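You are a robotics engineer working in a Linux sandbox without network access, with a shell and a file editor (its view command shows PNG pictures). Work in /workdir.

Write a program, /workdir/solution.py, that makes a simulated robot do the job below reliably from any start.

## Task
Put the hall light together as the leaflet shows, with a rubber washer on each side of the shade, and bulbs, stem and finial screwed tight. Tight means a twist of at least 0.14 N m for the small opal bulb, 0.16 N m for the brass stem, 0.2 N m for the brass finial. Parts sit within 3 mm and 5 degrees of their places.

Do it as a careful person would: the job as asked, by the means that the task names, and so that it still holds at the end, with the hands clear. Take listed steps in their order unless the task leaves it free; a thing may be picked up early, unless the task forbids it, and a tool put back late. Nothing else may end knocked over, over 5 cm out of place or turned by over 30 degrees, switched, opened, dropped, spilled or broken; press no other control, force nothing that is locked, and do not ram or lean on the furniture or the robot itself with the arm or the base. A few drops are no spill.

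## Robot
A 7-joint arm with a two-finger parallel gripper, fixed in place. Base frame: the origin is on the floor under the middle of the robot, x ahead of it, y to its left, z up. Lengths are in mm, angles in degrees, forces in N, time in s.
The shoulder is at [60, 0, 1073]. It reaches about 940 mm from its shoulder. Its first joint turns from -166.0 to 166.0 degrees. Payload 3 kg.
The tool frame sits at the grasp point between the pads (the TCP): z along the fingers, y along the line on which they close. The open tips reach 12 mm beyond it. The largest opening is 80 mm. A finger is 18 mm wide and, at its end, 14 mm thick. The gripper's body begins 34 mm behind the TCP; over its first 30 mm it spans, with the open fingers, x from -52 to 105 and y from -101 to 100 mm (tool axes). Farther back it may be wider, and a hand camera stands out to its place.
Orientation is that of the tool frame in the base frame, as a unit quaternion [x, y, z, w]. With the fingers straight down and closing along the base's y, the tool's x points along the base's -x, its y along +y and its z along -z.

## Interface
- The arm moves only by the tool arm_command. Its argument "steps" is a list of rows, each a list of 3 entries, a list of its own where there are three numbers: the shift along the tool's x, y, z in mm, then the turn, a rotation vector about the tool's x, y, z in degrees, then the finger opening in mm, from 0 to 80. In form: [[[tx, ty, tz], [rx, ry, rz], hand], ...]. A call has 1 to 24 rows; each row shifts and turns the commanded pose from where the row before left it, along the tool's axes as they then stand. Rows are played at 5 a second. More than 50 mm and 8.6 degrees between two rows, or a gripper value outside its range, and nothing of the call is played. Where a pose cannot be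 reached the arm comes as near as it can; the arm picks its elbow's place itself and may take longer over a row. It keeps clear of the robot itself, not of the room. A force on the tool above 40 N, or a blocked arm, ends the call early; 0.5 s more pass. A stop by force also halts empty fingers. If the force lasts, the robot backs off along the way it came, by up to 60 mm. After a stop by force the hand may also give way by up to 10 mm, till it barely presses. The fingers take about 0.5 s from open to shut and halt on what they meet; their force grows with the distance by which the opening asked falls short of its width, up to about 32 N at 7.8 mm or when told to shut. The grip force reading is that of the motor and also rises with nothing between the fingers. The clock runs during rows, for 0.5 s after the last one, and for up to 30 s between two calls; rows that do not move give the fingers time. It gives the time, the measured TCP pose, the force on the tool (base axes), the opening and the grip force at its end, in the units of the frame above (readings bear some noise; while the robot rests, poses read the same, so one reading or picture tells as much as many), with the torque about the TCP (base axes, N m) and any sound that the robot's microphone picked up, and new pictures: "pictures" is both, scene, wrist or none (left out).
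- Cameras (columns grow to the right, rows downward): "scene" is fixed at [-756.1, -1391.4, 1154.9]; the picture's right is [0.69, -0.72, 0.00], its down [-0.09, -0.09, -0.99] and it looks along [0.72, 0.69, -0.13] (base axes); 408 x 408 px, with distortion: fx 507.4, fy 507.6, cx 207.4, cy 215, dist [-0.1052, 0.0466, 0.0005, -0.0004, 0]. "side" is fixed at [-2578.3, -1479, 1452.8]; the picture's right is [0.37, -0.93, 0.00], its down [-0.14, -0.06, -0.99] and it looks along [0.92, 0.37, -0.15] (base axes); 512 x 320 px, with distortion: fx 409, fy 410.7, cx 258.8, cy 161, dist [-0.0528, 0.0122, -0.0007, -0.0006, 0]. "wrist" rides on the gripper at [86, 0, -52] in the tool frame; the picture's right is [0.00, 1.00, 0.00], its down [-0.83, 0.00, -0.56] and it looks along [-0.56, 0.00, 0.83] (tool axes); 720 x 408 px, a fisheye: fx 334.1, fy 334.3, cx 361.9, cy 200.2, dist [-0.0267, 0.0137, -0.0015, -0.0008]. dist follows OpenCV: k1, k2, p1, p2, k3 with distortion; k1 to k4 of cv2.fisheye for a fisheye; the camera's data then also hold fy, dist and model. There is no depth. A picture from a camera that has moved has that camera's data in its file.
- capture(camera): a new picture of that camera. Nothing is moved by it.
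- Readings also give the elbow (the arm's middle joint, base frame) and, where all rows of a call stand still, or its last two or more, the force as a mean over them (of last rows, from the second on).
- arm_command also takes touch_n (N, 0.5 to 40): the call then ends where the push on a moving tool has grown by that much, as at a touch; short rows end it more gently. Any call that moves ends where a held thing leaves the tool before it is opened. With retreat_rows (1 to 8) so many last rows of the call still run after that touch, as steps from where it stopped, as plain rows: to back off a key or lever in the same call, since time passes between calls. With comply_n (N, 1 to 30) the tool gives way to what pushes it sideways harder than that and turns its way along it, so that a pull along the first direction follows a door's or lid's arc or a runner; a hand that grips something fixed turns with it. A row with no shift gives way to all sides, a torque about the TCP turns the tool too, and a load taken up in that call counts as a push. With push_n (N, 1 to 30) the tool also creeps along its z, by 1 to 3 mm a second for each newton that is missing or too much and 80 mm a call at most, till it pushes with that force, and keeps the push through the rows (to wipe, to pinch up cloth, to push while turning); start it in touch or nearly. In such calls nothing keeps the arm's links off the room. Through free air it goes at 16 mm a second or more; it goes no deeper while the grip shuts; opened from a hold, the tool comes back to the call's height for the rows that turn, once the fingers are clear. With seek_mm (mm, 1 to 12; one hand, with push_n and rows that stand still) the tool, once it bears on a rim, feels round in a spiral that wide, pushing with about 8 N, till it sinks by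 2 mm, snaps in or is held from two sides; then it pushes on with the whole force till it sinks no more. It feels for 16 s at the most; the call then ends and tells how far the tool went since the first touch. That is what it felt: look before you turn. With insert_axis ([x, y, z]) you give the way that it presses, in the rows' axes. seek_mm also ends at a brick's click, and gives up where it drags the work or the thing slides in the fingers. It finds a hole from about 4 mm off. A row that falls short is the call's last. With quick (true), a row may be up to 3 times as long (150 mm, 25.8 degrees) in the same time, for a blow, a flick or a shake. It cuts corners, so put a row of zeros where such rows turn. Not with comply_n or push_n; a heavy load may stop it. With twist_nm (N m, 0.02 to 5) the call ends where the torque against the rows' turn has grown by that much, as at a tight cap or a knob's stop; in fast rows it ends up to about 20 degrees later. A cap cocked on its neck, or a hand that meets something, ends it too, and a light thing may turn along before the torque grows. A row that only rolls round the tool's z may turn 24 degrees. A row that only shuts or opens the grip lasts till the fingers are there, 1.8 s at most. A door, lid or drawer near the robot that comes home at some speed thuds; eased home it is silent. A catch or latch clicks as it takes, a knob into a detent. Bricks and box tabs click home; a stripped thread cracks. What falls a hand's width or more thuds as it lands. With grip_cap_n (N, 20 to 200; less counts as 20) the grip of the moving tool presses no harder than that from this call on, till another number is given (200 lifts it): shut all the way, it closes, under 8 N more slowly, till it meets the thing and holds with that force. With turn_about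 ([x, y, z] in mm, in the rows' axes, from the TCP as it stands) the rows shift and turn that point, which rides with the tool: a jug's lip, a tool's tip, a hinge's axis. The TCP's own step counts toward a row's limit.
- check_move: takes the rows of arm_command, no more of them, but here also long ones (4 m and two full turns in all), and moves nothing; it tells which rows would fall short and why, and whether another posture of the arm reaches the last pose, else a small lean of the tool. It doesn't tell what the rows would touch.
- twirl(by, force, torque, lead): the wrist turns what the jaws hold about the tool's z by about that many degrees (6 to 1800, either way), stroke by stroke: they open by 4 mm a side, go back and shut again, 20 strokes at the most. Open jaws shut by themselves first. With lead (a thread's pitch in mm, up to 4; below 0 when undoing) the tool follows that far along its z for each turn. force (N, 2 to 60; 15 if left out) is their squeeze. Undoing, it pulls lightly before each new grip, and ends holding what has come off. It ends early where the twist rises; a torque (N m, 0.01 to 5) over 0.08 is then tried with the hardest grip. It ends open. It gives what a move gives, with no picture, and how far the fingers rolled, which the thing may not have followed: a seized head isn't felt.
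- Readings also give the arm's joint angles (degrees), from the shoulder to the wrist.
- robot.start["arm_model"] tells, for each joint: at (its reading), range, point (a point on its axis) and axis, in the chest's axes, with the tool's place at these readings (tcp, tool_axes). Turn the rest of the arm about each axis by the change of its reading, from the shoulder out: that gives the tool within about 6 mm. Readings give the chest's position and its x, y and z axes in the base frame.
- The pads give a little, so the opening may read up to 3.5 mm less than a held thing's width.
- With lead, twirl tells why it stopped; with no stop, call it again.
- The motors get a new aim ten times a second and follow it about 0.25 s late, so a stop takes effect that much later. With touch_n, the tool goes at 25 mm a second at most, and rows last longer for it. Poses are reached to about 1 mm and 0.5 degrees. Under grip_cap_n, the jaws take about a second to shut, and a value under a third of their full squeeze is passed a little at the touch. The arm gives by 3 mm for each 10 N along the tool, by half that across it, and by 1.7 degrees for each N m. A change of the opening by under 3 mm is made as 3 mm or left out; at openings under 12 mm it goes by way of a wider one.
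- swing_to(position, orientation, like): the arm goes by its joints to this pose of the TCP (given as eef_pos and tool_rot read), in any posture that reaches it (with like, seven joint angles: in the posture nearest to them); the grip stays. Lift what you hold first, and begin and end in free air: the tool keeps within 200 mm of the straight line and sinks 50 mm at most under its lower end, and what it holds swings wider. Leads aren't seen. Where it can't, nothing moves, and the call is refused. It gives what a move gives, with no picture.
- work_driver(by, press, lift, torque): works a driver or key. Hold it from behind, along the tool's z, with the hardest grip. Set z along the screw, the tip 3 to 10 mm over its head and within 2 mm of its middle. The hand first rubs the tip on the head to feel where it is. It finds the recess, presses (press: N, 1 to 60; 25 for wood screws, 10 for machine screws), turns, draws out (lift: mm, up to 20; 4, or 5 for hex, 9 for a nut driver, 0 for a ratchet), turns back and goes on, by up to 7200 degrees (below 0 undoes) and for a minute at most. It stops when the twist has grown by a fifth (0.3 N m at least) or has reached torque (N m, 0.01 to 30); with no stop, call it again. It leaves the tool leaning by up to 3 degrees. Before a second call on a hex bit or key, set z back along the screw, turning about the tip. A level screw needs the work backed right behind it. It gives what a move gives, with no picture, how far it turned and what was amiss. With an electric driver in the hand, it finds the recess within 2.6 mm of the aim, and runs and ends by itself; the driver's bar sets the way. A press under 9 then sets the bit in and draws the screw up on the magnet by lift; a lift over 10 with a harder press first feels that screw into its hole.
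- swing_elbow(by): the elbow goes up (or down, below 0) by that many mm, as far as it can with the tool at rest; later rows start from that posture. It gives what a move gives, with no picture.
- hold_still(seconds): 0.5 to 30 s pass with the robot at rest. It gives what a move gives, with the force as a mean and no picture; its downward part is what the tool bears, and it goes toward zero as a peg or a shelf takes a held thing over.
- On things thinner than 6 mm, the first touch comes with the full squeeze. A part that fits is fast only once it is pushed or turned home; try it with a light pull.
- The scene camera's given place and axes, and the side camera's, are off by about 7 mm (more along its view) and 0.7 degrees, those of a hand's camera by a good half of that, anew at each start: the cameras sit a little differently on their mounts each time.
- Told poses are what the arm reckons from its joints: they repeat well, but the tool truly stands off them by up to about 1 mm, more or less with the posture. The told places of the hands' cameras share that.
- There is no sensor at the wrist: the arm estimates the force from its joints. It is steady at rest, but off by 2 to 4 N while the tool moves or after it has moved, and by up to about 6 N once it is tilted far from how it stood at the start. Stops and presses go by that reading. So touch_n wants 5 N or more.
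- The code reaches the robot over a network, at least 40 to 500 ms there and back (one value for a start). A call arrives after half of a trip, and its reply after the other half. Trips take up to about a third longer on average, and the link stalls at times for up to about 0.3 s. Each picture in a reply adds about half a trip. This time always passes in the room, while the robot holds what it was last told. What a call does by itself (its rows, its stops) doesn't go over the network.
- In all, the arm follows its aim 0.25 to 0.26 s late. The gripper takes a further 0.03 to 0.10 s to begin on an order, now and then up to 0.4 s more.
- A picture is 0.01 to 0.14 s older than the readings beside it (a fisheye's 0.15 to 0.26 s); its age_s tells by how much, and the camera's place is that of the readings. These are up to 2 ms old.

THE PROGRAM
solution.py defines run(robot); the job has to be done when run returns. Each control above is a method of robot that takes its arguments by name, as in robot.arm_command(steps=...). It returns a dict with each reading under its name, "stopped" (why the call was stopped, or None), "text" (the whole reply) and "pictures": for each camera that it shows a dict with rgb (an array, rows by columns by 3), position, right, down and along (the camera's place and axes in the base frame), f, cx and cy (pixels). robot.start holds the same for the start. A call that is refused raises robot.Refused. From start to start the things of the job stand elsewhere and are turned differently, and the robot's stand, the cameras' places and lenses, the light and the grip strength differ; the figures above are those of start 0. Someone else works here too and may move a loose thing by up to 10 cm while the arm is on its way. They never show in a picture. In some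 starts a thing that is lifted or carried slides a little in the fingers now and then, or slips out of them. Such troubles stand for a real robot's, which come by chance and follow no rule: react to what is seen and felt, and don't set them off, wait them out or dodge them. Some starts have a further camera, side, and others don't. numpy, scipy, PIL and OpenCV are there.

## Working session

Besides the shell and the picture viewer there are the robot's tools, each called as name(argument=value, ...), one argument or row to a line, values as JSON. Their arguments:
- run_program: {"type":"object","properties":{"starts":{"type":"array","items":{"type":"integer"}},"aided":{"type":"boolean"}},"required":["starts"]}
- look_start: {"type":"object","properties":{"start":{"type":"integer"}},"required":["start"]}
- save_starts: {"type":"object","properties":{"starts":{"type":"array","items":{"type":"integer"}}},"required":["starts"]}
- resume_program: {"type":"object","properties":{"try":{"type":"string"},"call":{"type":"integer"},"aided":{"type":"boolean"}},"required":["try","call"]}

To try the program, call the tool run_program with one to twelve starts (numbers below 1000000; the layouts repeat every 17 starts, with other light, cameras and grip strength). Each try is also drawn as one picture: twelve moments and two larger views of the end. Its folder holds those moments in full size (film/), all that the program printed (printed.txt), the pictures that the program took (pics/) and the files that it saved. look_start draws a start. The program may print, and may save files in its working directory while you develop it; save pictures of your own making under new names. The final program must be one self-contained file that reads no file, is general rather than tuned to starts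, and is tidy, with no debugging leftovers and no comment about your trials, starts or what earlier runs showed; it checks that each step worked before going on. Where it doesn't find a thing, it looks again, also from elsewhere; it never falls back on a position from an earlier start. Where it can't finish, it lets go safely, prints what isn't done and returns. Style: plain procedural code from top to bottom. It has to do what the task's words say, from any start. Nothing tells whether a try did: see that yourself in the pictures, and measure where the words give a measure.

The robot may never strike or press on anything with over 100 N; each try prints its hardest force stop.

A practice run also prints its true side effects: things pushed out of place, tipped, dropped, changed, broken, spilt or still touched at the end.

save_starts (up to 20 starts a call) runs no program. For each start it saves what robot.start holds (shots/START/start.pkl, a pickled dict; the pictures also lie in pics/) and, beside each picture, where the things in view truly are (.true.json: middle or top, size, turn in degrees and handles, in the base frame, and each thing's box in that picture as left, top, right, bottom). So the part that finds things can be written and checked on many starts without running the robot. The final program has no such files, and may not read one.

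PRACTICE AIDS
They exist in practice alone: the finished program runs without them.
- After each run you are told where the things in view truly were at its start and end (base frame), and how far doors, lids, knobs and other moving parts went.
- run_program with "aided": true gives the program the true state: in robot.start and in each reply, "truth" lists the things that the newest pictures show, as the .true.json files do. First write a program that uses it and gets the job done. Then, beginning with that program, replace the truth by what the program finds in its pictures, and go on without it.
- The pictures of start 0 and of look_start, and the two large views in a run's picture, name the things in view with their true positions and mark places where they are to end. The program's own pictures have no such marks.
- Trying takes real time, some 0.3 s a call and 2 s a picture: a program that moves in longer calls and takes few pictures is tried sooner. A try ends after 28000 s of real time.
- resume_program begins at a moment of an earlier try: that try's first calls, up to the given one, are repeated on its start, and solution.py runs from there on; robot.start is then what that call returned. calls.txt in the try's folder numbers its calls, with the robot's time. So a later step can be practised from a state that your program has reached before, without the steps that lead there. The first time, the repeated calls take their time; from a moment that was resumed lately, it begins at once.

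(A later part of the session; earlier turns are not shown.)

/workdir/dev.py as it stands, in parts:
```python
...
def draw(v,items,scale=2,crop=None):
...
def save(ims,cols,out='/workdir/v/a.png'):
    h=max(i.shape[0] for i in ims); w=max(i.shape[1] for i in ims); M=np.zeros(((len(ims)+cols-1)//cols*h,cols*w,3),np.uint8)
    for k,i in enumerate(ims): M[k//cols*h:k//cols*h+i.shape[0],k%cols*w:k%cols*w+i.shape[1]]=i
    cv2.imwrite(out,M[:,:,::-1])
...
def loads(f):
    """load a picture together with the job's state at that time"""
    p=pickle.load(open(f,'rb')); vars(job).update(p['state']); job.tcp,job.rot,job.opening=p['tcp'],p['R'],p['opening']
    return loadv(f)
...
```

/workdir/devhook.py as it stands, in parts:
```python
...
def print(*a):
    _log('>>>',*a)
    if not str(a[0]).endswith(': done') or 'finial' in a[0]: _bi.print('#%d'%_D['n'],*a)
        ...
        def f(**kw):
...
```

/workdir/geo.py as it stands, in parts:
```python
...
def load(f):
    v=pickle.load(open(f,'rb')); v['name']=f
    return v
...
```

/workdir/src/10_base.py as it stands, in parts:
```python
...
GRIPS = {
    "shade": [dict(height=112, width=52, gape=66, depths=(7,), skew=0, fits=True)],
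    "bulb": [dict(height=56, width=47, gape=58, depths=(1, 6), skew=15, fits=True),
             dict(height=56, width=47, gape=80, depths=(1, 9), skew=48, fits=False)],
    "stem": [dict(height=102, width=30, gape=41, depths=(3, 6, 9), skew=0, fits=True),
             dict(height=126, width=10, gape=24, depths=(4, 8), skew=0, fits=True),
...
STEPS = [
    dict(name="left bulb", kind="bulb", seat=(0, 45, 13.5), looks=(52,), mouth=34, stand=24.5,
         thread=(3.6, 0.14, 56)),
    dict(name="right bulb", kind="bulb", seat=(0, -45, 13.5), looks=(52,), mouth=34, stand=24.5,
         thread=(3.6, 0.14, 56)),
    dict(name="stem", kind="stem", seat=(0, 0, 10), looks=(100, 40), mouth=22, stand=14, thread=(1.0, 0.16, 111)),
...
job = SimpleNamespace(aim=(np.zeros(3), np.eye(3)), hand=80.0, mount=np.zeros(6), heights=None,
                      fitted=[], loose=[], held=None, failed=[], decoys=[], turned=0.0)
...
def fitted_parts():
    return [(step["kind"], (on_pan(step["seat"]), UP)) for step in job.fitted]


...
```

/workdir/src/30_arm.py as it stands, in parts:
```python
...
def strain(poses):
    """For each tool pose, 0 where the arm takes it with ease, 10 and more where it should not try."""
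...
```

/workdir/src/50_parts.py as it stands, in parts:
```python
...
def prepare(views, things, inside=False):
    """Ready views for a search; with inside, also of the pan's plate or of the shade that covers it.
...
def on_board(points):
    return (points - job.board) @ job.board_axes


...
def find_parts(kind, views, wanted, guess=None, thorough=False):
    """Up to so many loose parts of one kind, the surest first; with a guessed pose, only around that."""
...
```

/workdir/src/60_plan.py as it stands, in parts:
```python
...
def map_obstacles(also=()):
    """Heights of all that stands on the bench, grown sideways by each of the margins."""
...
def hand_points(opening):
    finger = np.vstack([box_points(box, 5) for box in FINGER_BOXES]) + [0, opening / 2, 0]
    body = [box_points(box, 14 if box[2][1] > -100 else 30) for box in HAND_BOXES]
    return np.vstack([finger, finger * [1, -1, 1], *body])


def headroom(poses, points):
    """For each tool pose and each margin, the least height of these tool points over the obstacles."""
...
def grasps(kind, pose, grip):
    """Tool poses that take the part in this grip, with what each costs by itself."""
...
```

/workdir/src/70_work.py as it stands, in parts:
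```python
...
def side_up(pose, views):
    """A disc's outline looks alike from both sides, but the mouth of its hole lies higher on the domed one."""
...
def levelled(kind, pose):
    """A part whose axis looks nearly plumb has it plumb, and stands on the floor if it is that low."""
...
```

```bash
cd /workdir && cat src/60_plan.py
```

```text
# ---------------------------------------------------------------- planning

MAP_CORNER, MAP_STEP = np.array([-420.0, -720.0]), 2.0
MARGINS, MARGIN_COSTS = (2, 5, 9, 16), np.array([100, 3, 1.2, 0.5])


def map_obstacles(also=()):
    """Heights of all that stands on the bench, grown sideways by each of the margins."""
    flat = level_grid(np.arange(MAP_CORNER[0], 580, MAP_STEP), np.arange(MAP_CORNER[1], 720, MAP_STEP))
    grid = job.board + flat @ job.board_axes.T
    height = floor_under(grid) - job.board[2]
    leaflet = np.minimum(1.7 * (flat[..., 0] - BOARD_SPAN[0][1]), 270)
    height = np.where((leaflet > 0) & (abs(flat[..., 1]) < 310), leaflet, height)
    for x, y, radius, top in BOARD_POSTS:
        height = np.where(np.hypot(flat[..., 0] - x, flat[..., 1] - y) < radius, top, height)
    for x, y, radius, top in PAN_POSTS:
        height = np.where(np.linalg.norm((grid - on_pan([x, y, 0]))[..., :2], axis=2) < radius, top, height)
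    for kind, pose in job.loose + fitted_parts() + list(also):
        points = on_board(surface(kind, pose, 1.3).reshape(-1, 3))
        cells = np.clip(np.round((points[:, :2] - MAP_CORNER) / MAP_STEP), 0, np.array(height.shape) - 1)
        np.maximum.at(height, tuple(cells.astype(int).T), points[:, 2])
    radius = np.linalg.norm(level_grid(*[np.arange(-8, 9) * MAP_STEP] * 2), axis=2)
    job.heights = np.dstack([cv2.dilate(height.astype(np.float32), np.uint8(radius <= margin)) for margin in MARGINS])


def box_points(box, step):
    spans = [np.linspace(low, high, int((high - low) / step) + 2) for low, high in box]
    points = np.stack(np.meshgrid(*spans), -1).reshape(-1, 3)
    return points[(points[..., None] == np.array(box)).any((1, 2))]


def hand_points(opening):
    finger = np.vstack([box_points(box, 5) for box in FINGER_BOXES]) + [0, opening / 2, 0]
    body = [box_points(box, 14 if box[2][1] > -100 else 30) for box in HAND_BOXES]
    return np.vstack([finger, finger * [1, -1, 1], *body])


def headroom(poses, points):
    """For each tool pose and each margin, the least height of these tool points over the obstacles."""
    rooms = []
    for first in range(0, len(poses), 300):
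        tcp, rot = (np.array(column) for column in zip(*poses[first:first + 300]))
        local = np.float32(points) @ np.float32(job.board_axes.T @ rot).transpose(0, 2, 1)
        local += on_board(tcp)[:, None]
        cells = np.clip((local[..., :2] - MAP_CORNER) / MAP_STEP + 0.5, 0, np.array(job.heights.shape[:2]) - 1)
        rooms.append(np.min(local[..., 2:] - job.heights[tuple(np.moveaxis(cells.astype(int), 2, 0))], axis=1))
    return np.vstack(rooms)


def awkwardness(poses, opening):
    """What speaks against coming down from above to these poses: the arm's strain and the lack of room."""
    cost = np.maximum(strain(poses), strain([(tcp + 60 * UP, rot) for tcp, rot in poses]))
    easy = np.flatnonzero(cost < 12)
    if len(easy):
        cost[easy] += (headroom([poses[i] for i in easy], hand_points(opening)) < 0.6) @ MARGIN_COSTS
    cost[cost >= 12] += 20
    return cost


def pinched(points, opening):
    """Whether any of each row of tool points lies inside the hand or the fingers."""
    x, y, z = np.moveaxis(points, -1, 0)
    boxes = HAND_BOXES + [(a, np.add(b, opening / 2 + 2.5), c) for a, b, c in FINGER_BOXES]
    return np.any([(a[0] < x) & (x < a[1]) & (b[0] < abs(y)) & (abs(y) < b[1]) & (c[0] < z) & (z < c[1])
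                   for a, b, c in boxes], axis=(0, 2))


def grasps(kind, pose, grip):
    """Tool poses that take the part in this grip, with what each costs by itself."""
    axis, centre = pose[1], pose[0] + grip["height"] * pose[1]
    banks = (0,) if abs(axis[2]) > 0.9 else (-20, -10, 0, 10, 20)
    yaw, pitch, bank = (a.ravel() for a in np.meshgrid(np.arange(0, 360, 10.0), np.arange(-45, 51, 5.0), banks))
    rot = tool_axes(np.zeros(3), yaw) @ turn(np.outer(pitch, [0, 1, 0])) @ turn(np.outer(bank, [1, 0, 0]))
    skew = 90 - angle_between(rot[..., 1], axis)
    rot = turn(unit(np.cross(axis, rot[..., 1])) * np.clip(skew, -5, 5)[:, None]) @ rot
    skew = np.maximum(np.abs(skew) - 5, 0)
    cost = 0.05 * skew + 0.05 * np.abs(bank) + (pitch / 45) ** 2
    keep = skew <= (grip["skew"] if axis[2] < 0.9 else 0)
    rot, cost = rot[keep], cost[keep]
    solid = np.float32(surface(kind, pose, 10 if kind == "shade" else 4).reshape(-1, 3) - centre) @ np.float32(rot)
    poses, costs = [], []
    for rank, depth in enumerate(grip["depths"]):
        holds = depth * UP - np.outer(np.sign(rot[:, 2, 0]), [grip.get("aside", 0), 0, 0])
        keep = ~pinched(solid + np.float32(holds[:, None]), grip["gape"] if grip["skew"] else grip["width"])
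        poses += [(centre - axes @ hold, axes) for axes, hold in zip(rot[keep], holds[keep])]
        costs += list(0.4 * rank + cost[keep])
    return poses, np.array(costs)


def attitudes(local, slope, step=10):
    """Tool axes, all the way round the vertical, that give the held part's axis this slope."""
    axis = FINGERS_DOWN @ local[1]
    tip = turn_onto(axis, heading(azimuth_of(axis), slope))
    return turn(np.outer(np.arange(0, 360, step), UP)) @ tip @ FINGERS_DOWN


def tilt_of(rot):
    return angle_between(rot[:, 2], -UP)


def fall(kind, local, rot):
    """From how high the held part has to be let go with these tool axes, for the hand to stay off the board."""
    body = np.vstack([box_corners(*box) for box in HAND_BOXES])
    return max(np.min(surface(kind, local, 10) @ rot[2]) - np.min(body @ rot[2]) + 6, 0)


def layings(kind, local):
    """The slopes at which the held part may be let go, each with its fall and its cost."""
    for slope, extra in TOPPLES.get(kind, {PARTS[kind]["rests"][0]: 0}).items():
        rot = attitudes(local, slope, 360)[0]
        height = fall(kind, local, rot)
        yield slope, height, extra + height / 8 + (tilt_of(rot) / 30) ** 2


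def plan_seating(step, local, gape):
    """The best tool axes with which to bring the held part to its place, and their cost."""
    foot = placed(step, max(step["mouth"] - 8, step["stand"]))[0]
    poses = [(foot - rot @ local[0], rot) for rot in attitudes(local, 90)]
    cost = awkwardness(poses, gape) + (tilt_of(poses[0][1]) / 50) ** 3
    cost = cost + 0.1 * np.minimum(np.roll(cost, 1) + np.roll(cost, -1), 10)
    return poses[cost.argmin()][1], cost.min()


def plan_grasp(step, pose):
    """The tool pose and the grip for picking a part up, and whether it can go to its place like that."""
    kind, options = step["kind"], []
    for rank, grip in enumerate(GRIPS[kind]):
        hands, costs = grasps(kind, pose, grip)
        if hands and rank * 1.5 < min((option[0] for option in options), default=99) + 2:
            costs += awkwardness(hands, grip["gape"]) + rank * 1.5
            for tcp, rot in job.failed:
                costs += [2 * (np.linalg.norm(tcp - at) < 30 and np.trace(rot.T @ axes) > 2.8) for at, axes in hands]
            options += [(cost, hand, grip) for cost, hand in zip(costs, hands) if cost < 20]
    if not options:
        raise RuntimeError(f"there is no way to grip the {kind} where it is")
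    best, plan, seating = np.inf, None, {}
    for cost, hand, grip in sorted(options, key=lambda option: option[0]):
        if cost > best:
            break
        local = in_tool(hand, pose)
        key = (grip["height"], grip["fits"], *np.round(local[1] * 14))
        if key not in seating:
            laying = min(cost for _, _, cost in layings(kind, local))
            seating[key] = (plan_seating(step, local, grip["gape"])[1] if grip["fits"] else np.inf, laying + 6)
        if cost + min(seating[key]) < best:
            best, plan = cost + min(seating[key]), (hand, grip, seating[key][0] <= seating[key][1])
    return plan


def plan_laying(kind, local, gape):
    """A tool pose that lays the held part on a free spot, from where it is easy to take again."""
    spots = level_grid(np.arange(-160, 101, 26), np.arange(-360, 361, 30)).reshape(-1, 3)
    spots = job.board + spots @ job.board_axes.T
    solid = surface(kind, local, 10).reshape(-1, 3)
    hands, retakes, costs = [], [], []
    for slope, height, extra in layings(kind, local):
        for rot in attitudes(local, slope, 20):
            axis = rot @ local[1]
            offset = resting(kind, np.zeros(3), axis)[0] - rot @ local[0]
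            poses = [(spot + offset, rot) for spot in spots]
            outline_of = (spots + offset)[:, None] + 1.2 * solid @ rot.T
            free = np.all(floor_under(outline_of) == job.board[2], axis=1) & (headroom(poses, solid)[:, -1] > -1)
            for tcp in (spots + offset)[free]:
                middle = middle_of(kind, in_room((tcp, rot), local))
                lying = frame(heading(azimuth_of(-axis), -52), -axis * [1, 1, 0])
                hands.append((tcp + (height + 4) * UP, rot))
                retakes.append((middle + 7 * UP, upright(middle, 45) if slope > 20 else lying))
                costs.append(extra + np.linalg.norm(middle - job.tcp) / 600 + abs(on_board(middle)[0] + 60) / 200)
    if not hands:
        raise RuntimeError(f"there is no free spot for the {kind}")
    costs = costs + awkwardness(hands, gape) + np.minimum(awkwardness(retakes, GRIPS[kind][0]["gape"]), 12)
    tcp, rot = hands[costs.argmin()]
    return tcp - 4 * UP, rot


def plan_views(target, count):
    """Tool poses that show a spot from near by and from different sides."""
    poses = [watching(target, upright(target, roll) @ turn([0, pitch, 0]), height)
             for roll in range(-60, 171, 23) for pitch in (-15, 0, 20, 35) for height in (70, 100, 140, 190)]
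    sights = np.array([tcp + rot @ CAMERA_AT - target for tcp, rot in poses])
    cost = strain(poses) + np.maximum(20 - headroom(poses, hand_points(80))[:, -1], 0)
    cost += np.linalg.norm(sights, axis=1) / 80 + [tilt_of(rot) / 60 for _, rot in poses]
    cost += [Rotation.from_matrix(job.rot.T @ rot).magnitude() / 8 for _, rot in poses]
    chosen = []
    for _ in range(count):
        chosen.append(cost.argmin())
        cost += 4 * ramp(angle_between(sights, sights[chosen[-1]]), 50, 10)
    return [poses[i] for i in chosen]


def plan_route(goal):
    """The lowest way to the goal that goes up, over everything in between, and down again."""
    points = np.vstack([hand_points(job.opening), hand_points(max(job.opening, job.hand))])
    if job.held:
        points = np.vstack([points, surface(job.held.kind, job.held.local, 8).reshape(-1, 3)])
    best, route = np.inf, None
    for lift in range(30, 351, 20):
        ends = [(np.append(tcp[:2], max(tcp[2], job.board[2] + lift)), rot) for tcp, rot in (job.aim, goal)]
        level = tool_axes(np.zeros(3), np.mean([lean_and_yaw(*end)[1] for end in ends]))
        for extra, way in enumerate((ends, [ends[0], ((ends[0][0] + ends[1][0]) / 2, level), ends[1]])):
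            path = path_through(way, 10, 4)
            short = np.maximum(14 - headroom(path, points)[:-1, -1], 0).max(initial=0)
            cost = short + 0.5 * extra + lift / 100 + 0.3 * strain(path).max()
            if cost < best:
                best, route = cost, way
        if best < lift / 100 + 0.2:
            break
    return route + [goal]
```

```bash
cd /workdir && cat src/70_work.py; cat devhook.py
```

```text
# ---------------------------------------------------------------- taking a part

FURTHER_STATIONS = ((-150, 330, 60), (-120, 0, -30), (-200, -330, -30), (60, 250, 150), (30, -150, 150))


def survey(needed):
    """Find all the parts that are still loose. If one is missing, look from further places and into the pan."""
    map_obstacles()
    views = overview()
    for last in (False, True):
        job.loose = []
        prepare(views, [("pan", (job.pan, UP))] + fitted_parts(), inside=last)
        for kind in GRIPS:
            wanted = sum(step["kind"] == kind for step in STEPS[len(job.fitted):])
            if wanted:
                job.loose += [(kind, pose) for pose in find_parts(kind, views, wanted, None, last and kind == needed)]
        if last or len(job.loose) + len(job.fitted) == len(STEPS):
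            break
        views += overview(FURTHER_STATIONS)


def close_views(target):
    raise_elbow()
    job.hand = 80.0
    return [look_from(pose) for pose in plan_views(target, 2)]


def side_up(pose, views):
    """A disc's outline looks alike from both sides, but the mouth of its hole lies higher on the domed one."""
    def contrast(pose, height):
        rings = [pose[0] + height * pose[1] + radius * heading(np.arange(0, 360, 10)) @ frame_about(pose[1]).T
                 for radius in (4.3, 6.7)]
        darks = np.array([sample(view["dark"], project(view, np.array(rings))) for view in views])
        return np.mean(np.clip(darks[:, 0] - darks[:, 1], 0, 1))

    domed, flat = sorted([pose, (pose[0] + 7 * pose[1], -pose[1])], key=lambda pose: -pose[1][2])
    return flat if contrast(flat, 0.5) > contrast(domed, 11) else domed


def levelled(kind, pose):
    """A part whose axis looks nearly plumb has it plumb, and stands on the floor if it is that low."""
    axis = np.sign(pose[1][2]) * UP
    if angle_between(pose[1], axis) > 1.7 * PARTS[kind]["wobble"]:
        return pose
    foot = middle_of(kind, pose) - PARTS[kind]["middle"] * axis
    standing = resting(kind, np.append(foot[:2], floor_under(foot)), axis)
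    return standing if -5 < foot[2] - standing[0][2] < 3 else (foot, axis)


def locate(kind):
    """Take a loose part of this kind off the list and look at it from near by: its pose and the pictures."""
    for again in (False, True):
        if again:
            survey(kind)
        places = [middle_of(*thing) for thing in job.loose]
        failures = [sum(np.linalg.norm(tcp - place) < 60 for tcp, _ in job.failed) for place in places]
        for thing in [job.loose[i] for i in np.argsort(failures, kind="stable") if job.loose[i][0] == kind]:
            map_obstacles()
            views = close_views(middle_of(*thing))
            job.loose = [other for other in job.loose if other is not thing]
            prepare(views, fitted_parts() + job.loose, inside=in_pan(middle_of(*thing)))
            found = find_parts(kind, views, 1, thing[1])
            if found:
                return levelled(kind, side_up(found[0], views) if kind == "disc" else found[0]), views
            job.decoys.append(middle_of(*thing))
    raise RuntimeError(f"the {kind} is nowhere to be seen")


def lower(gap, force):
    """Move by the gap, first sideways, then gently down. Returns True at a touch."""
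    tcp, rot = job.aim
    return not move((tcp + gap * [1, 1, 0], rot), (tcp + gap, rot), mm=3, touch_n=force)


def hand_now():
    return job.tcp, job.rot


def pick(step):
    """Take the step's part. Returns whether it can go to its place in that grip."""
    kind = step["kind"]
    pose, views = locate(kind)
    map_obstacles()
    job.failed.append((middle_of(kind, pose), np.zeros((3, 3))))
    hand, grip, fits = plan_grasp(step, pose)
    job.failed[-1] = hand
    map_obstacles([(kind, pose)])
    job.hand = grip["gape"]
    view = look_from((hand[0] + 45 * UP, hand[1]))
    prepare([view], [])
    closer, _ = fit_part(kind, pose, views + [view], lean=5, reaches=(5, 3, 2.5, 2))
    if evidence(kind, closer, [view]) < 0.25 or fit_part(kind, closer, [view], np.eye(3), 1, (3, 2))[1] < 0.25:
        raise RuntimeError(f"the {kind} is no longer where it was")
    closer = levelled(kind, closer)
    goal = hand[0] + closer[0] - pose[0] + grip["height"] * (closer[1] - pose[1])
    lower(goal - job.tcp, 8)
    if job.tcp[2] > goal[2] + 3:
        raise RuntimeError(f"the hand met something on its way down to the {kind}")
    fingers(grip.get("shut", 0))
    if job.opening < max(grip["width"] - 5, job.hand + 0.5) or (grip["fits"] and job.opening > grip["width"] + 2):
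        raise RuntimeError(f"the fingers did not close on the {kind} as they should")
    job.failed.pop()
    foot, axis = in_tool(hand_now(), closer)
    centre = (foot + grip["height"] * axis) * [1, 0, 1]
    axis = axis if grip["skew"] else unit(axis * [1, 0, 1])
    job.held = SimpleNamespace(kind=kind, grip=grip, local=(centre - grip["height"] * axis, axis), bias=0.0)
    map_obstacles()
    return fits


def holding():
    return job.held is not None and job.opening > job.hand + 0.5


def slid_away(view):
    """Whether the held bulb's outline fits best far from where it was gripped."""
    foot, axis = in_room(hand_now(), job.held.local)
    starts = [foot, *(foot + 9 * heading(0, np.arange(0, 181, 45)) @ job.rot.T)]
    fits = [fit_part("bulb", (start, axis), [view], job.rot * [6, 0.1, 6], 1, (14, 9, 6, 4, 2, 2), 0.4)
            for start in starts]
    return np.linalg.norm(max(fits, key=lambda fit: fit[1])[0][0] - foot) > 7


def sight_held(view):
    """How far along its axis the picture shows the held part from where it is thought to be, and its axis.

    One picture doesn't tell distance, so the part is taken to slide along its axis, and to tip only if its foot shows.
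    """
    kind, height, (foot, axis) = job.held.kind, job.held.grip["height"], in_room(hand_now(), job.held.local)
    shows = sample(view["clear"], project(view, foot[None]))[0] > 0.9 and not hidden(view, foot[None], kind)[0]
    slack = frame(axis, job.rot[:, 1]) * [0.1, 0.15, 3]
    lean = 15 if kind in ("washer", "disc") else 3 if shows else 0.3
    near, far = (fit_part(kind, (foot, axis), [view], slack, lean, reaches, 0.4, height)
                 for reaches in ((5, 3, 2, 2), (24, 16, 10, 6, 4, 2, 2)))
    seen, quality = far if far[1] > near[1] + 0.05 else near
    # A poor match may also be due to a bulb being white on white, or to the fingers hiding a stem's outline.
    if quality < 0.42 and slid_away(view) if kind == "bulb" else quality < 0.2 and kind != "stem":
        raise RuntimeError(f"the {kind} has shifted in the fingers")
    if quality < 0.35:
        return job.held.bias, job.held.local[1]
    return (seen[0] + height * seen[1] - foot) @ axis - height, seen[1] @ job.rot


def follow_held(view):
    """Allow for how far the held part has slid or tipped in the fingers."""
    held = job.held
    if not holding() or job.opening < held.grip["width"] - 8:
        raise RuntimeError(f"the {held.kind} has slipped in the fingers")
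    (foot, axis), (slide, seen) = held.local, sight_held(view)
    if abs(slide - held.bias) > 1.5:
        foot = foot + (slide - held.bias) * axis
    tip = angle_between(axis, seen)
    if tip > PARTS[held.kind]["wobble"]:
        foot, axis = foot + held.grip["height"] * (axis - seen), seen
    held.local = foot, axis
    if tip > 12:
        raise RuntimeError(f"the {held.kind} has tipped in the fingers")


def let_go():
    gape = max(job.held.grip["gape"], job.opening + 8) if job.held else job.opening + 8
    job.held = None
    fingers(gape)
    shift(45 * UP, mm=15)


def lay_down():
    """Put the held part on a free spot of the board."""
    kind = job.held.kind
    map_obstacles()
    tcp, rot = plan_laying(kind, job.held.local, job.held.grip["gape"])
    travel((tcp + 35 * UP, rot))
    lower(tcp - 4 * UP - job.tcp, 6)
    pose = in_room(hand_now(), job.held.local)
    if pose[1][2] > 0.35:
        pose = np.append(pose[0][:2], job.board[2]), UP
    let_go()
    job.loose.insert(0, (kind, pose))


def turn_over():
    """Sweep the held disc's lower edge over the board's tube, so that it swivels in the fingers till its dome is up."""
    held, (a, b, _, top) = job.held, TUBE
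    middle = middle_of(held.kind, held.local)
    rots = attitudes(held.local, -25)
    ways = heading(azimuth_of(rots @ held.local[1]))
    over = job.board + job.board_axes @ [a, b, top + 12] - rots @ middle
    sweep = [list(zip(over + along * ways, rots)) for along in (38, 0, -30)]
    best = np.argmin(sum(awkwardness(poses, job.opening) for poses in sweep))
    travel(sweep[0][best])
    move(sweep[-1][best], mm=4, touch_n=25)
    axis = heading(azimuth_of(ways[best]), 60) @ job.rot
    held.local = middle - PARTS[held.kind]["middle"] * axis, axis


def fetch(step):
    """Get the step's part into the hand, laying it down for a better grip where that is needed."""
    for _ in range(3):
        if pick(step):
            return
        if job.held.kind == "disc" and in_room(hand_now(), job.held.local)[1][2] < -0.3:
            turn_over()
        lay_down()
    raise RuntimeError(f"no grip on the {step['kind']} is good for fitting it")


# ---------------------------------------------------------------- fitting a part

# Offsets to try, along and across the pads, until a part sinks into place: a honeycomb from its middle outward.
OFFSETS = [(0, 0, 0)] + sorted([(1.7 * (i + j / 2), 1.5 * j, 0) for i in range(-4, 5) for j in range(-2, 3)],
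                               key=lambda offset: np.hypot(offset[0], 1.5 * offset[1]))[:25]


def seat(step):
    """Bring the held part over its place, lower it until it stands there, and let it go."""
    held, mouth, stand = job.held, step["mouth"], step["stand"]
    hole = SHADE_HOLE if held.kind == "shade" else 0

    def gap_to(height):
        foot, axis = in_room(hand_now(), held.local)
        return placed(step, height + hole)[0] - foot - hole * axis

    def back_off():
        shift((max(gap_to(mouth)[2], 0) + 6) * UP, mm=5, rest=2)
        return look()

    rot, _ = plan_seating(step, held.local, held.grip["gape"])
    for height in step["looks"]:
        view = look_from((placed(step, height)[0] - rot @ held.local[0], rot))
        follow_held(view)
    if not track_pan([view], len(job.fitted), 1.5):
        raise RuntimeError("the pan is no longer where it was")
    pads = frame(UP, np.cross(rot[:, 1], UP))
    if held.kind == "finial":
        # It sinks by little only, so first feel, beside its hole, how deep it sits in the fingers.
        if lower(gap_to(mouth - 6) + 6 * pads[:, 1], 6):
            held.local = held.local[0] + gap_to(mouth)[2] * held.local[1], held.local[1]
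        held.bias, _ = sight_held(back_off())
    for offset in OFFSETS @ pads.T:
        axis = job.rot @ held.local[1]
        if angle_between(axis, UP) > 2:
            move((job.aim[0], turn_onto(axis, UP) @ job.aim[1]), degrees=2, touch_n=8)
        touched = lower(gap_to(mouth + 3) + offset, 6) or lower(gap_to(stand - 6) + offset, 6)
        if touched and holding() and -gap_to(stand)[2] < min((mouth - stand - 1) / 2, 9):
            job.turned = 0.0
            return let_go()
        follow_held(back_off())
    raise RuntimeError(f"the {step['name']} does not go into its place")


def seen_at(step, views, height):
    """The height of the step's part if the pictures show it over its seat, else None."""
    kind, expected = step["kind"], placed(step, height)
    pose, quality = fit_part(kind, expected, views, np.diag([2, 2, 6]), 3, (14, 9, 6, 4, 2, 2), 0.4)
    aside = np.linalg.norm((middle_of(kind, pose) - middle_of(kind, expected))[:2])
    if aside < 8 and quality * evidence(kind, pose, views) > PARTS[kind]["likeness"]:
        return pose[0][2] - job.pan[2]
    return None


def inspect(step):
    """Look at the step's place from two sides. Returns the height of its part there, or None."""
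    for again in (False, True):
        if again:
            find_pan_again()
        map_obstacles([(step["kind"], placed(step, step["mouth"]))])
        views = close_views(middle_of(step["kind"], placed(step, step["seat"][2])))
        height = seen_at(step, views, step["seat"][2])
        if height is not None:
            for view in views:
                view["things"].append((step["kind"], placed(step, height)))
        if track_pan(views, len(job.fitted) + (height is not None), 10):
            return height
    raise RuntimeError("the pan can't be made out")


def twirl(by, torque, lead):
    """Turn what is between the fingers. Returns whether the torque was reached."""
    read(job.robot.twirl(by=by, force=15, torque=torque, lead=lead), stopped=True)
    job.hand = round(job.opening)
    job.turned += np.sign(by) * abs(job.reply["fingers rolled"])
    return "torque asked" in job.reply["text"]


def reach_over(step, height):
    """Hover over a standing part, ready to turn it. Returns the TCP's place for that and a picture."""
    kind, tcp = step["kind"], placed(step, height + step["thread"][2])[0]
    rolls = np.arange(0, 151, 15)
    hands = [(tcp, upright(tcp, roll)) for roll in rolls]
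    map_obstacles()
    rot = hands[np.argmin(awkwardness(hands, GRIPS[kind][0]["gape"]) + abs(rolls - 90) / 60)][1]
    map_obstacles([(kind, placed(step, height))])
    job.hand = GRIPS[kind][0]["gape"] + 6
    return tcp, look_from((tcp + 50 * UP, rot))


def screw(step):
    """Take the standing part from above and turn it until it is tight."""
    pitch, torque, _ = step["thread"]
    needed = (step["stand"] - step["seat"][2]) / pitch * 360
    height = np.interp(job.turned, [0, needed], [step["stand"], step["seat"][2]])
    tcp, view = reach_over(step, height)
    if seen_at(step, [view], height) is None:
        if inspect(step) is None:
            raise RuntimeError(f"the {step['name']} did not stay in its place")
        tcp, _ = reach_over(step, height)
    lower(tcp - job.tcp, 8)
    if job.tcp[2] > tcp[2] + 3:
        raise RuntimeError(f"the hand met something on its way down to the {step['name']}")
    for _ in range(6):
        tight = twirl(np.clip(1.35 * needed - job.turned, 360, 1080), torque + 0.14, pitch)
        if tight or job.turned > 1.5 * needed:
            break
    if tight and job.turned < 0.65 * needed:
        twirl(-job.turned - 120, torque + 0.5, -pitch)
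        job.turned = 0.0
        raise RuntimeError(f"the {step['name']} ran tight too early")
    # The fingers may slip round a tight part before the full torque is reached.
    if not (tight or twirl(360, 1.2 * torque, pitch)):
        raise RuntimeError(f"the {step['name']} turns without getting tight")
    shift(60 * UP, mm=15)


def recover():
    """After a mishap, empty the hand and get it clear."""
    if holding():
        lay_down()
    else:
        let_go()


def fit_step(step):
    """Do one step of the leaflet, with several tries."""
    for attempt in range(ATTEMPTS):
        try:
            if attempt:
                recover()
            if not attempt or inspect(step) is None:
                if attempt:
                    survey(step["kind"])
                fetch(step)
                seat(step)
            if step["thread"]:
                screw(step)
            if inspect(step) is None and not step["thread"]:
                raise RuntimeError(f"the {step['name']} does not sit in its place")
            return
        except (RuntimeError, job.robot.Refused) as trouble:
            print(f"{step['name']}: {trouble}")
    raise RuntimeError(f"the {step['name']} could not be fitted")


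def run(robot):
    job.robot = robot
    read(robot.start)
    try:
        find_pan()
        survey(STEPS[0]["kind"])
        for step in STEPS:
            fit_step(step)
            job.fitted.append(step)
            print(f"{step['name']}: done")
    except (RuntimeError, robot.Refused) as trouble:
        print(f"Stopped: {trouble}. Not done: {', '.join(step['name'] for step in STEPS[len(job.fitted):])}.")
        try:
            recover()
        except (RuntimeError, robot.Refused):
            lower(-300 * UP, 6)
            let_go()
    shift(60 * UP)


# ---- development hooks
import pickle as _pk, types as _ty, time as _tm, traceback as _tb, builtins as _bi
np.set_printoptions(suppress=True,precision=1,linewidth=200)
_D=dict(n=0,pic=0,last={},truth=[],t0=_tm.time())
_SKIP=('time_s','eef_pos','tool_rot','wrist_force','ft_torque','opening','grasp_force','joint angles','elbow','chest position','chest axes','pictures','mean force',"joints allow a turn about the tool's z of")
def _log(*a):
    with open('log.txt','a') as f: _bi.print(*a,file=f)
def print(*a):
    _log('>>>',*a)
    if not str(a[0]).endswith(': done') or 'finial' in a[0]: _bi.print('#%d'%_D['n'],*a)
def _state():
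    return {k:v for k,v in vars(job).items() if k not in ('robot','heights','reply')}
def _wrap(robot):
    print=_log
    def mk(name):
        def f(**kw):
            _D['n']+=1
            try: r=getattr(robot,name)(**kw)
            except robot.Refused as e:
                print('#%d REFUSED'%_D['n'],name,e); raise
            o={k:(len(v) if k=='steps' else v) for k,v in kw.items() if k not in('position','orientation','like')}
            extra=[l[:110] for l in r['text'].split('\n') if l.split(':')[0] not in _SKIP]
            if 'eef_pos' in r and name!='capture':
                _D['r']=r
                R=Rotation.from_quat(r['tool_rot']).as_matrix()
                print('#%d %.0fs'%(_D['n'],r['time_s']),name[:5],*o.values(),'h',kw['steps'][-1][2] if 'steps' in kw else '',r['eef_pos'],'tilt %.0f'%angle_between(R[:,2],-UP),'F',r['wrist_force'],'op',r['opening'],'J',[round(j) for j in r['joint angles']],extra or '')
            elif name!='capture': print('#%d'%_D['n'],name,extra)
            if r.get('pictures') and 'wrist' in r['pictures']:
                p=dict(r['pictures']['wrist']); q=_D['r']; p.update(tcp=np.array(q['eef_pos']),R=Rotation.from_quat(q['tool_rot']).as_matrix(),opening=q['opening'],truth=r.get('truth'),mount=job.mount.copy(),state=_state())
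                _pk.dump(p,open('p%03d.pkl'%_D['n'],'wb'))
                ch=[]; _D['truth']=r.get('truth') or []
                for t in _D['truth']:
                    if 'yaw' not in t or t['name'].split()[-1] not in PARTS: continue
                    k=(t['name'],tuple(t['centre']),t['tilt'])
                    if k not in _D['last']: ch.append('%s %s y%d t%d'%(t['name'].split()[-1],[int(c) for c in t['centre']],t['yaw'],t['tilt']))
                    _D['last'][k]=1
                print('#%d picture'%_D['n'],'; '.join(ch))
            return r
        return f
    _D['r']=robot.start
    return _ty.SimpleNamespace(start=robot.start,Refused=robot.Refused,**{n:mk(n) for n in ('arm_command','capture','check_move','twirl','swing_to','swing_elbow','hold_still')})
def _vs(kind,pose):
    c=pose[0]+pose[1]*PARTS[kind]['profile'][-1][1]/2
    ts=[t for t in _D['truth'] if t['name'].endswith(kind) and 'tilt' in t]
    s='%s %s t%.0f'%(kind,c,angle_between(pose[1],UP))
    if ts:
        t=min(ts,key=lambda t:np.linalg.norm(t['centre']-c)); s+=' ERR %s t%.0f'%(c-t['centre'],angle_between(pose[1],UP)-t['tilt'])
    return s
def _spy(name,show):
    g=globals(); f=g[name]
    def w(*a,**k):
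        r=f(*a,**k)
        try: _log('   ',name,show(r,*a,**k))
        except Exception as e: _log('   ',name,'LOGFAIL',repr(e))
        return r
    g[name]=w
_spy('fit_pan',lambda r,*a,**k:'%s yaw %.1f q %.2f'%(r[0],r[1],r[3]))
_spy('find_parts',lambda r,kind,*a:'; '.join(_vs(kind,p) for p in r))
_spy('plan_grasp',lambda r,step,pose:'%s tilt %.0f grip %s fits %s'%(r[0][0],tilt_of(r[0][1]),(r[1]['height'],r[1]['gape']),r[2]))
_spy('sight_held',lambda r,view:'slide %.1f ax %s q %.2f'%(r[0],r[1]*57.3,_D['fit'][1]))
_spy('follow_held',lambda r,view:'local mid %s ax %s '%(middle_of(job.held.kind,job.held.local),job.held.local[1]*57.3)+_vs(job.held.kind,in_room(hand_now(),job.held.local)))
_spy('pick',lambda r,step:'local mid %s ax %s '%(middle_of(job.held.kind,job.held.local),job.held.local[1]*57.3)+_vs(job.held.kind,in_room(hand_now(),job.held.local)))
_spy('lower',lambda r,gap,force:'%s %s'%(r,'foot %s'%(in_room(hand_now(),job.held.local)[0]-job.pan) if job.held else ''))
_fp=fit_part
def fit_part(*a,**k):
    r=_fp(*a,**k); _D['fit']=r; return r
_spy('seen_at',lambda r,step,views,h:'%s q %.2f ev %.2f %s'%(r and round(r,1),_D['fit'][1],evidence(step['kind'],_D['fit'][0],views),_vs(step['kind'],_D['fit'][0])))
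_fs=fit_step
def fit_step(step):
    _log('=== step',step['name'],'at call',_D['n'],'real %.0f'%(_tm.time()-_D['t0']))
    _pk.dump(_state(),open('state%d.pkl'%len(job.fitted),'wb'))
    _fs(step)
ATTEMPTS=5
_run=run
def run(robot):
    try: _run(_wrap(robot))
    except Exception:
        _log(_tb.format_exc()); raise
    _log('END real %.0f'%(_tm.time()-_D['t0']))
```

```bash
cd /workdir && ls runs | tail -14; cat lg.sh; grep -n ">>>" runs/037_start425/log.txt | head -30; grep -n ">>>" runs/037_start427/log.txt | head -30; cat t54.py; cat t46.py
```

```text
034_start410
034_start411
035_start404
036_start403
037_start420
037_start421
037_start422
037_start423
037_start424
037_start425
037_start426
037_start427
037_start428
037_start429
# usage: lg.sh rundir from to : condensed log
awk -v a=$2 -v b=$3 '/^#[0-9]+ /{n=substr($1,2)+0} n>=a && n<=b' runs/$1/log.txt | sed -e "s/: the force on the tool changed by as much as was asked.*/ TOUCH/" -e 's/arm_c //' | cut -c1-${4:-200}
74:>>> left bulb: done
90:>>> SABOTAGE drop bulb row 5 of 47 [-114.  327.  169.]
94:>>> right bulb: dropped
200:>>> right bulb: done
218:>>> SABOTAGE drop stem row 15 of 22 [ 15.  34. 169.]
222:>>> stem: dropped
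252:>>> stem: there is no way to grip the stem where it is
284:>>> stem: there is no way to grip the stem where it is
316:>>> stem: there is no way to grip the stem where it is
348:>>> stem: there is no way to grip the stem where it is
349:>>> Stopped: the stem could not be fitted. Not done: stem, lower washer, shade, upper washer, trim disc, finial.
74:>>> left bulb: done
106:>>> SABOTAGE drop bulb row 11 of 16 [-34.  -2. 129.]
110:>>> right bulb: dropped
205:>>> right bulb: done
220:>>> SABOTAGE drop stem row 3 of 16 [-90. 187. 134.]
224:>>> stem: dropped
289:>>> stem: done
321:>>> lower washer: done
353:>>> shade: done
385:>>> upper washer: done
403:>>> SABOTAGE drop disc row 11 of 22 [ 37. 146. 167.]
407:>>> trim disc: dropped
442:>>> SABOTAGE drop disc row 17 of 35 [ 20.  83. 166.]
446:>>> trim disc: dropped
472:>>> trim disc: there is no way to grip the disc where it is
500:>>> trim disc: there is no way to grip the disc where it is
526:>>> trim disc: there is no way to grip the disc where it is
527:>>> Stopped: the trim disc could not be fitted. Not done: trim disc, finial.
# coverage: can a dropped part be gripped?
from dev import *
from multiprocessing import Pool
job.robot=NS(start=pickle.load(open('/workdir/shots/0/start.pkl','rb')))
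S=[pickle.load(open(sorted(glob.glob('runs/*_start%d/state0.pkl'%s))[-1],'rb')) for s in list(range(400,412))+[208,209,211,212,213]]
def one(a):
    k,seed=a; g=np.random.default_rng(seed*10+k); st=S[seed%len(S)]; vars(job).update(st); job.failed=[]
    step=STEPS[k]; kind=step['kind']; job.fitted=STEPS[:k]
    loose=list(st['loose'])
    for s in STEPS[:k+1]:
        i=[i for i,t in enumerate(loose) if t[0]==s['kind']][0]; own=loose.pop(i)
    job.loose=loose; map_obstacles()
    p0=middle_of(*own); p1=placed(step,0)[0]
    for _ in range(300):
        spot=p0+(p1-p0)*g.uniform(0,1)**2+g.normal(0,35 if kind!='bulb' else 60,3); spot[2]=floor_under(spot)
        if on_board(spot)[0]<-225 or on_board(spot)[0]>165: continue
        slope={'bulb':13,'stem':6,'finial':g.choice([90,-21,-21]),'disc':90,'washer':90}[kind]
        pose=resting(kind,spot,heading(g.uniform(0,360),slope))
        pts=surface(kind,pose,3).reshape(-1,3); c=((on_board(pts)[:,:2]-MAP_CORNER)/MAP_STEP+.5).astype(int)
        if np.min(on_board(pts)[:,2]-job.heights[c[:,0],c[:,1],0])>-0.7 and spot[2]<job.board[2]+10: break
    try: hand,grip,fits=plan_grasp(step,pose); r=(GRIPS[kind].index(grip),fits,round(tilt_of(hand[1])))
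    except RuntimeError: r=None
    return k,seed,r,on_board(middle_of(kind,pose)),job.pan,pose
if __name__=='__main__':
    ks=eval(sys.argv[1]); n=int(sys.argv[2])
    with Pool(2) as P: R=P.map(one,[(k,s) for k in ks for s in range(n)],chunksize=2)
    pickle.dump(R,open('cov.pkl','wb'))
    import collections
    for k in ks:
        r=[x for x in R if x[0]==k]; print(STEPS[k]['name'],dict(collections.Counter(x[2] and x[2][:2] for x in r)))
        print('   ',' '.join('%d(%d,%d|%d,%d)'%(x[1],*x[3][:2],*x[4][:2]) for x in r if x[2] is None))
from dev import *
job.robot=NS(start=pickle.load(open('/workdir/shots/0/start.pkl','rb')))
ims=[]
for d,n in (('034_start400',224),('034_start404',240)):
    pics=[f for f in sorted(glob.glob('runs/%s/p*.pkl'%d)) if int(f[-7:-4])<=n][-2:]; kind='disc'
    vs=[loads(p) for p in pics]; job.fitted=STEPS[:len(job.fitted)]
    i=[i for i,(k,p) in enumerate(job.loose) if k==kind][0]; guess=job.loose.pop(i)[1]
    prepare(vs,fitted_parts()+job.loose,True)
    pose=levelled(kind,side_up(find_parts(kind,vs,1,guess)[0],vs)); map_obstacles()
    print(d,on_board(pose[0]),pose[1]); ims+=[draw(v,[(kind,pose)],1) for v in vs]
    for g in GRIPS[kind]:
        hands,costs=grasps(kind,pose,g)
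        hr=headroom(hands,hand_points(g['gape']))[:,0]; st=strain(hands); tl=np.array([tilt_of(h[1]) for h in hands]).round()
        for t in np.unique(tl): print('  tilt',t,'min strain %.1f'%st[tl==t].min(),'max room %.1f'%hr[tl==t].max(),'room where easy',hr[(tl==t)&(st<12)].max(initial=-99).round(1))
save(ims,2)
```

```bash
cd /workdir && cat dev.py; sed -n 236,256p runs/037_start425/log.txt | cut -c1-220; sed -n 458,474p runs/037_start427/log.txt | cut -c1-220
```

```text
import glob,pickle,sys,time
exec(''.join(open(f).read() for f in sorted(glob.glob('/workdir/src/[1-8]*.py'))))
np.set_printoptions(suppress=True,precision=2,linewidth=170)
def loadv(f,opening=None):
    p=pickle.load(open(f,'rb')); v=make_view(p,p['tcp'],p['R'],p.get('opening',80) if opening is None else opening); v['name']=f; v['truth']=p.get('truth'); return v
def draw(v,items,scale=2,crop=None):
    im=cv2.resize(v['rgb'].clip(0,255).astype(np.uint8),None,fx=scale,fy=scale,interpolation=cv2.INTER_CUBIC)
    m=cv2.resize(v['clear'],None,fx=scale,fy=scale).astype(np.uint8); im[cv2.morphologyEx(m,cv2.MORPH_GRADIENT,np.ones((2,2)))>0]=(0,255,255)
    allp=[]
    for it in items:
        P=outline(it[0],it[1],v)[0] if isinstance(it[0],str) else it
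        uv=(project(v,P)+.5)*scale-.5; allp.append(uv)
        for u in uv: cv2.circle(im,(int(round(u[0])),int(round(u[1]))),1,(255,0,0),-1)
    if crop:
        c=np.vstack(allp); c=((c.min(0)+c.max(0))/2).astype(int); im=cv2.getRectSubPix(im,crop,(float(c[0]),float(c[1])))
    return im
def save(ims,cols,out='/workdir/v/a.png'):
    h=max(i.shape[0] for i in ims); w=max(i.shape[1] for i in ims); M=np.zeros(((len(ims)+cols-1)//cols*h,cols*w,3),np.uint8)
    for k,i in enumerate(ims): M[k//cols*h:k//cols*h+i.shape[0],k%cols*w:k%cols*w+i.shape[1]]=i
    cv2.imwrite(out,M[:,:,::-1])
from types import SimpleNamespace as NS
def layout(s,n=5):
    d=glob.glob('/workdir/runs/0[12][90]_start%d'%s)[-1]; d=[x for x in glob.glob('/workdir/runs/*_start%d'%s) if x.split('/')[-1][:3] in('019','020')][0]
    c=pickle.load(open(d+'/cal.pkl','rb')); job.mount=c['mount']; job.pan=job.board=c['pan']; job.pan_yaw=c['yaw']; job.board_axes=turn(c['yaw']*UP)
    job.robot=NS(start=pickle.load(open('/workdir/shots/%d/start.pkl'%s,'rb')))
    return [loadv(f) for f in sorted(glob.glob(d+'/p*.pkl'))[-n:]]
def loads(f):
    """load a picture together with the job's state at that time"""
    p=pickle.load(open(f,'rb')); vars(job).update(p['state']); job.tcp,job.rot,job.opening=p['tcp'],p['R'],p['opening']
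    return loadv(f)
def tru(v,kind): return [(t['centre'],t['tilt']) for t in v['truth'] if t['name'].endswith(kind)]
#155 picture 
#156 465s arm_c 14 h 80.0 [697.7, -9.4, 1021.1] tilt 0 F [1.8, 0.2, 0.4] op 79.9 J [-21, 19, 23, 102, -8, 61, -41] 
#157 picture 
#158 468s arm_c 10 h 80.0 [527.7, -178.7, 1020.7] tilt 0 F [0.0, -0.5, 0.5] op 79.9 J [-35, -5, 14, 132, 2, 53, -67] 
#159 picture 
    find_parts shade [ 331.7 -423.3  808.2] t0 ERR [ 0.7  0.7 -2.8] t0
    find_parts stem [ 703.4 -245.6  755.8] t89 ERR [ 0.4  1.4 -2.2] t0
    find_parts disc [817.2 -44.6 762.6] t5 ERR [ 0.2  1.4 -2.4] t5
    find_parts finial [622.4  74.7 767.7] t3 ERR [ 0.4  0.7 -0.3] t3
    find_parts washer [686.3 -34.2 760.2] t8 ERR [ 0.3  0.8 -1.8] t8; washer [735.7  13.9 760.4] t7 ERR [ 0.7  0.9 -1.6] t7
#160 478s arm_c 15 h 80.0 [689.8, -266.5, 855.2] tilt 0 F [1.5, -1.7, -0.4] op 79.9 J [-26, 39, 3, 95, -3, 46, 16] 
#161 picture 
#162 484s arm_c 24 h 80.0 [695.5, -272.0, 920.5] tilt 18 F [0.0, -0.6, -1.8] op 79.9 J [-49, 32, 28, 107, -33, 31, -125] 
#163 485s arm_c 6 h 80.0 [696.1, -271.8, 895.8] tilt 20 F [0.2, -0.1, -0.5] op 79.9 J [-50, 34, 28, 108, -41, 26, -141] 
#164 picture 
    find_parts stem [ 703.1 -246.4  756.5] t89 ERR [ 0.1  0.6 -1.5] t-0
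>>> stem: there is no way to grip the stem where it is
#165 488s arm_c 2 h 80.0 [696.1, -271.9, 895.9] tilt 20 F [0.1, -0.3, -0.5] op 79.9 J [-50, 34, 28, 108, -41, 26, -141] 
#166 489s arm_c 3 h 80.0 [696.0, -272.5, 940.4] tilt 20 F [0.4, -1.2, -0.9] op 79.9 J [-53, 30, 32, 108, -36, 30, -145] 
#167 490s arm_c 2 h 80.0 [695.8, -272.0, 1010.8] tilt 20 F [-0.3, -1.0, -2.0] op 79.9 J [-57, 24, 37, 106, -29, 37, -150] 
#168 492s swing h  [696.1, -272.1, 1011.3] tilt 20 F [0.2, -1.3, -0.3] op 79.9 J [-24, 20, 1, 108, -7, 33, -164] 
#302 picture 
#303 924s arm_c 9 h 80.0 [487.7, 554.1, 1022.8] tilt 0 F [-0.4, 0.1, -0.1] op 79.4 J [39, 31, 18, 84, -10, 67, 38] 
#304 picture 
#305 927s arm_c 14 h 80.0 [601.2, 444.5, 1021.8] tilt 0 F [-0.3, -0.4, -0.4] op 79.4 J [20, 32, 25, 84, -14, 68, -43] 
#306 picture 
#307 930s arm_c 10 h 80.0 [650.4, 245.5, 1022.0] tilt 0 F [0.7, 0.3, 0.9] op 79.4 J [3, 20, 22, 101, -8, 61, -62] 
#308 picture 
    find_parts disc [718.3 401.4 758.3] t10 ERR [0.3 0.4 1.3] t10
    find_parts finial [567.  600.7 768.9] t4 ERR [ 1.  -1.3  0.9] t4
#309 935s arm_c 11 h 80.0 [709.7, 425.2, 826.4] tilt 20 F [1.5, -0.4, 0.3] op 79.4 J [32, 70, 13, 43, -32, 76, -62] 
#310 picture 
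#311 941s arm_c 23 h 80.0 [679.6, 422.1, 896.3] tilt 0 F [-0.3, -0.4, -0.6] op 79.4 J [32, 47, 2, 73, -2, 59, 64] 
#312 picture 
    find_parts disc [718.6 400.7 758.2] t0 ERR [ 0.6 -0.3  1.2] t0
>>> trim disc: there is no way to grip the disc where it is
#313 943s arm_c 2 h 80.0 [679.6, 422.2, 896.2] tilt 0 F [-0.5, -0.3, -0.7] op 79.4 J [32, 47, 2, 73, -2, 59, 64] 
#314 944s arm_c 3 h 80.0 [679.6, 422.4, 941.3] tilt 0 F [-0.1, 0.4, -2.1] op 79.4 J [33, 44, 2, 72, -2, 64, 64] 
```

```bash
cd /workdir && cat > t55.py <<'E'
from dev import *
job.robot=NS(start=pickle.load(open('/workdir/shots/0/start.pkl','rb')))
ims=[]
for d,n,kind in (('037_start425',164,'stem'),('037_start427',312,'disc')):
    pics=[f for f in sorted(glob.glob('runs/%s/p*.pkl'%d)) if int(f[-7:-4])<=n][-2:]
    vs=[loads(p) for p in pics]; job.fitted=STEPS[:len(job.fitted)]
    i=[i for i,(k,p) in enumerate(job.loose) if k==kind][0]; guess=job.loose.pop(i)[1]
    prepare(vs,fitted_parts()+job.loose,False)
    pose=find_parts(kind,vs,1,guess)[0]
    if kind=='disc': pose=levelled(kind,side_up(pose,vs))
    map_obstacles()
    print(d,on_board(pose[0]),pose[1]@job.board_axes,'pan',on_board(job.pan)); ims+=[draw(v,[(kind,pose)],1) for v in vs]
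    for g in GRIPS[kind]:
        hands,costs=grasps(kind,pose,g)
        hr=headroom(hands,hand_points(g['gape']))[:,0]; st=strain(hands)
        print('  ',g['height'],len(hands),'min strain %.1f'%st.min(),'max room %.1f'%hr.max(),'room where easy',hr[st<12].max(initial=-99).round(1))
save(ims,2)
E
python3 t55.py
```

```text
037_start425 [ 81.15 102.83   4.33] [ 0.71 -0.71  0.02] pan [-0.6   1.53  0.  ]
   102 510 min strain 0.0 max room -56.2 room where easy -56.2
   126 321 min strain 0.0 max room -79.7 room where easy -79.7
   72 345 min strain 0.0 max room -20.3 room where easy -20.3
   45 341 min strain 0.0 max room -29.4 room where easy -29.4
   20 479 min strain 0.0 max room -32.2 room where easy -32.2
037_start427 [ 27.79 131.64   0.  ] [0. 0. 1.] pan [-0.74 -0.24 -0.02]
   3.5 2160 min strain 0.0 max room -0.0 room where easy -17.5
   3.5 1440 min strain 0.0 max room 2.2 room where easy -15.9
```

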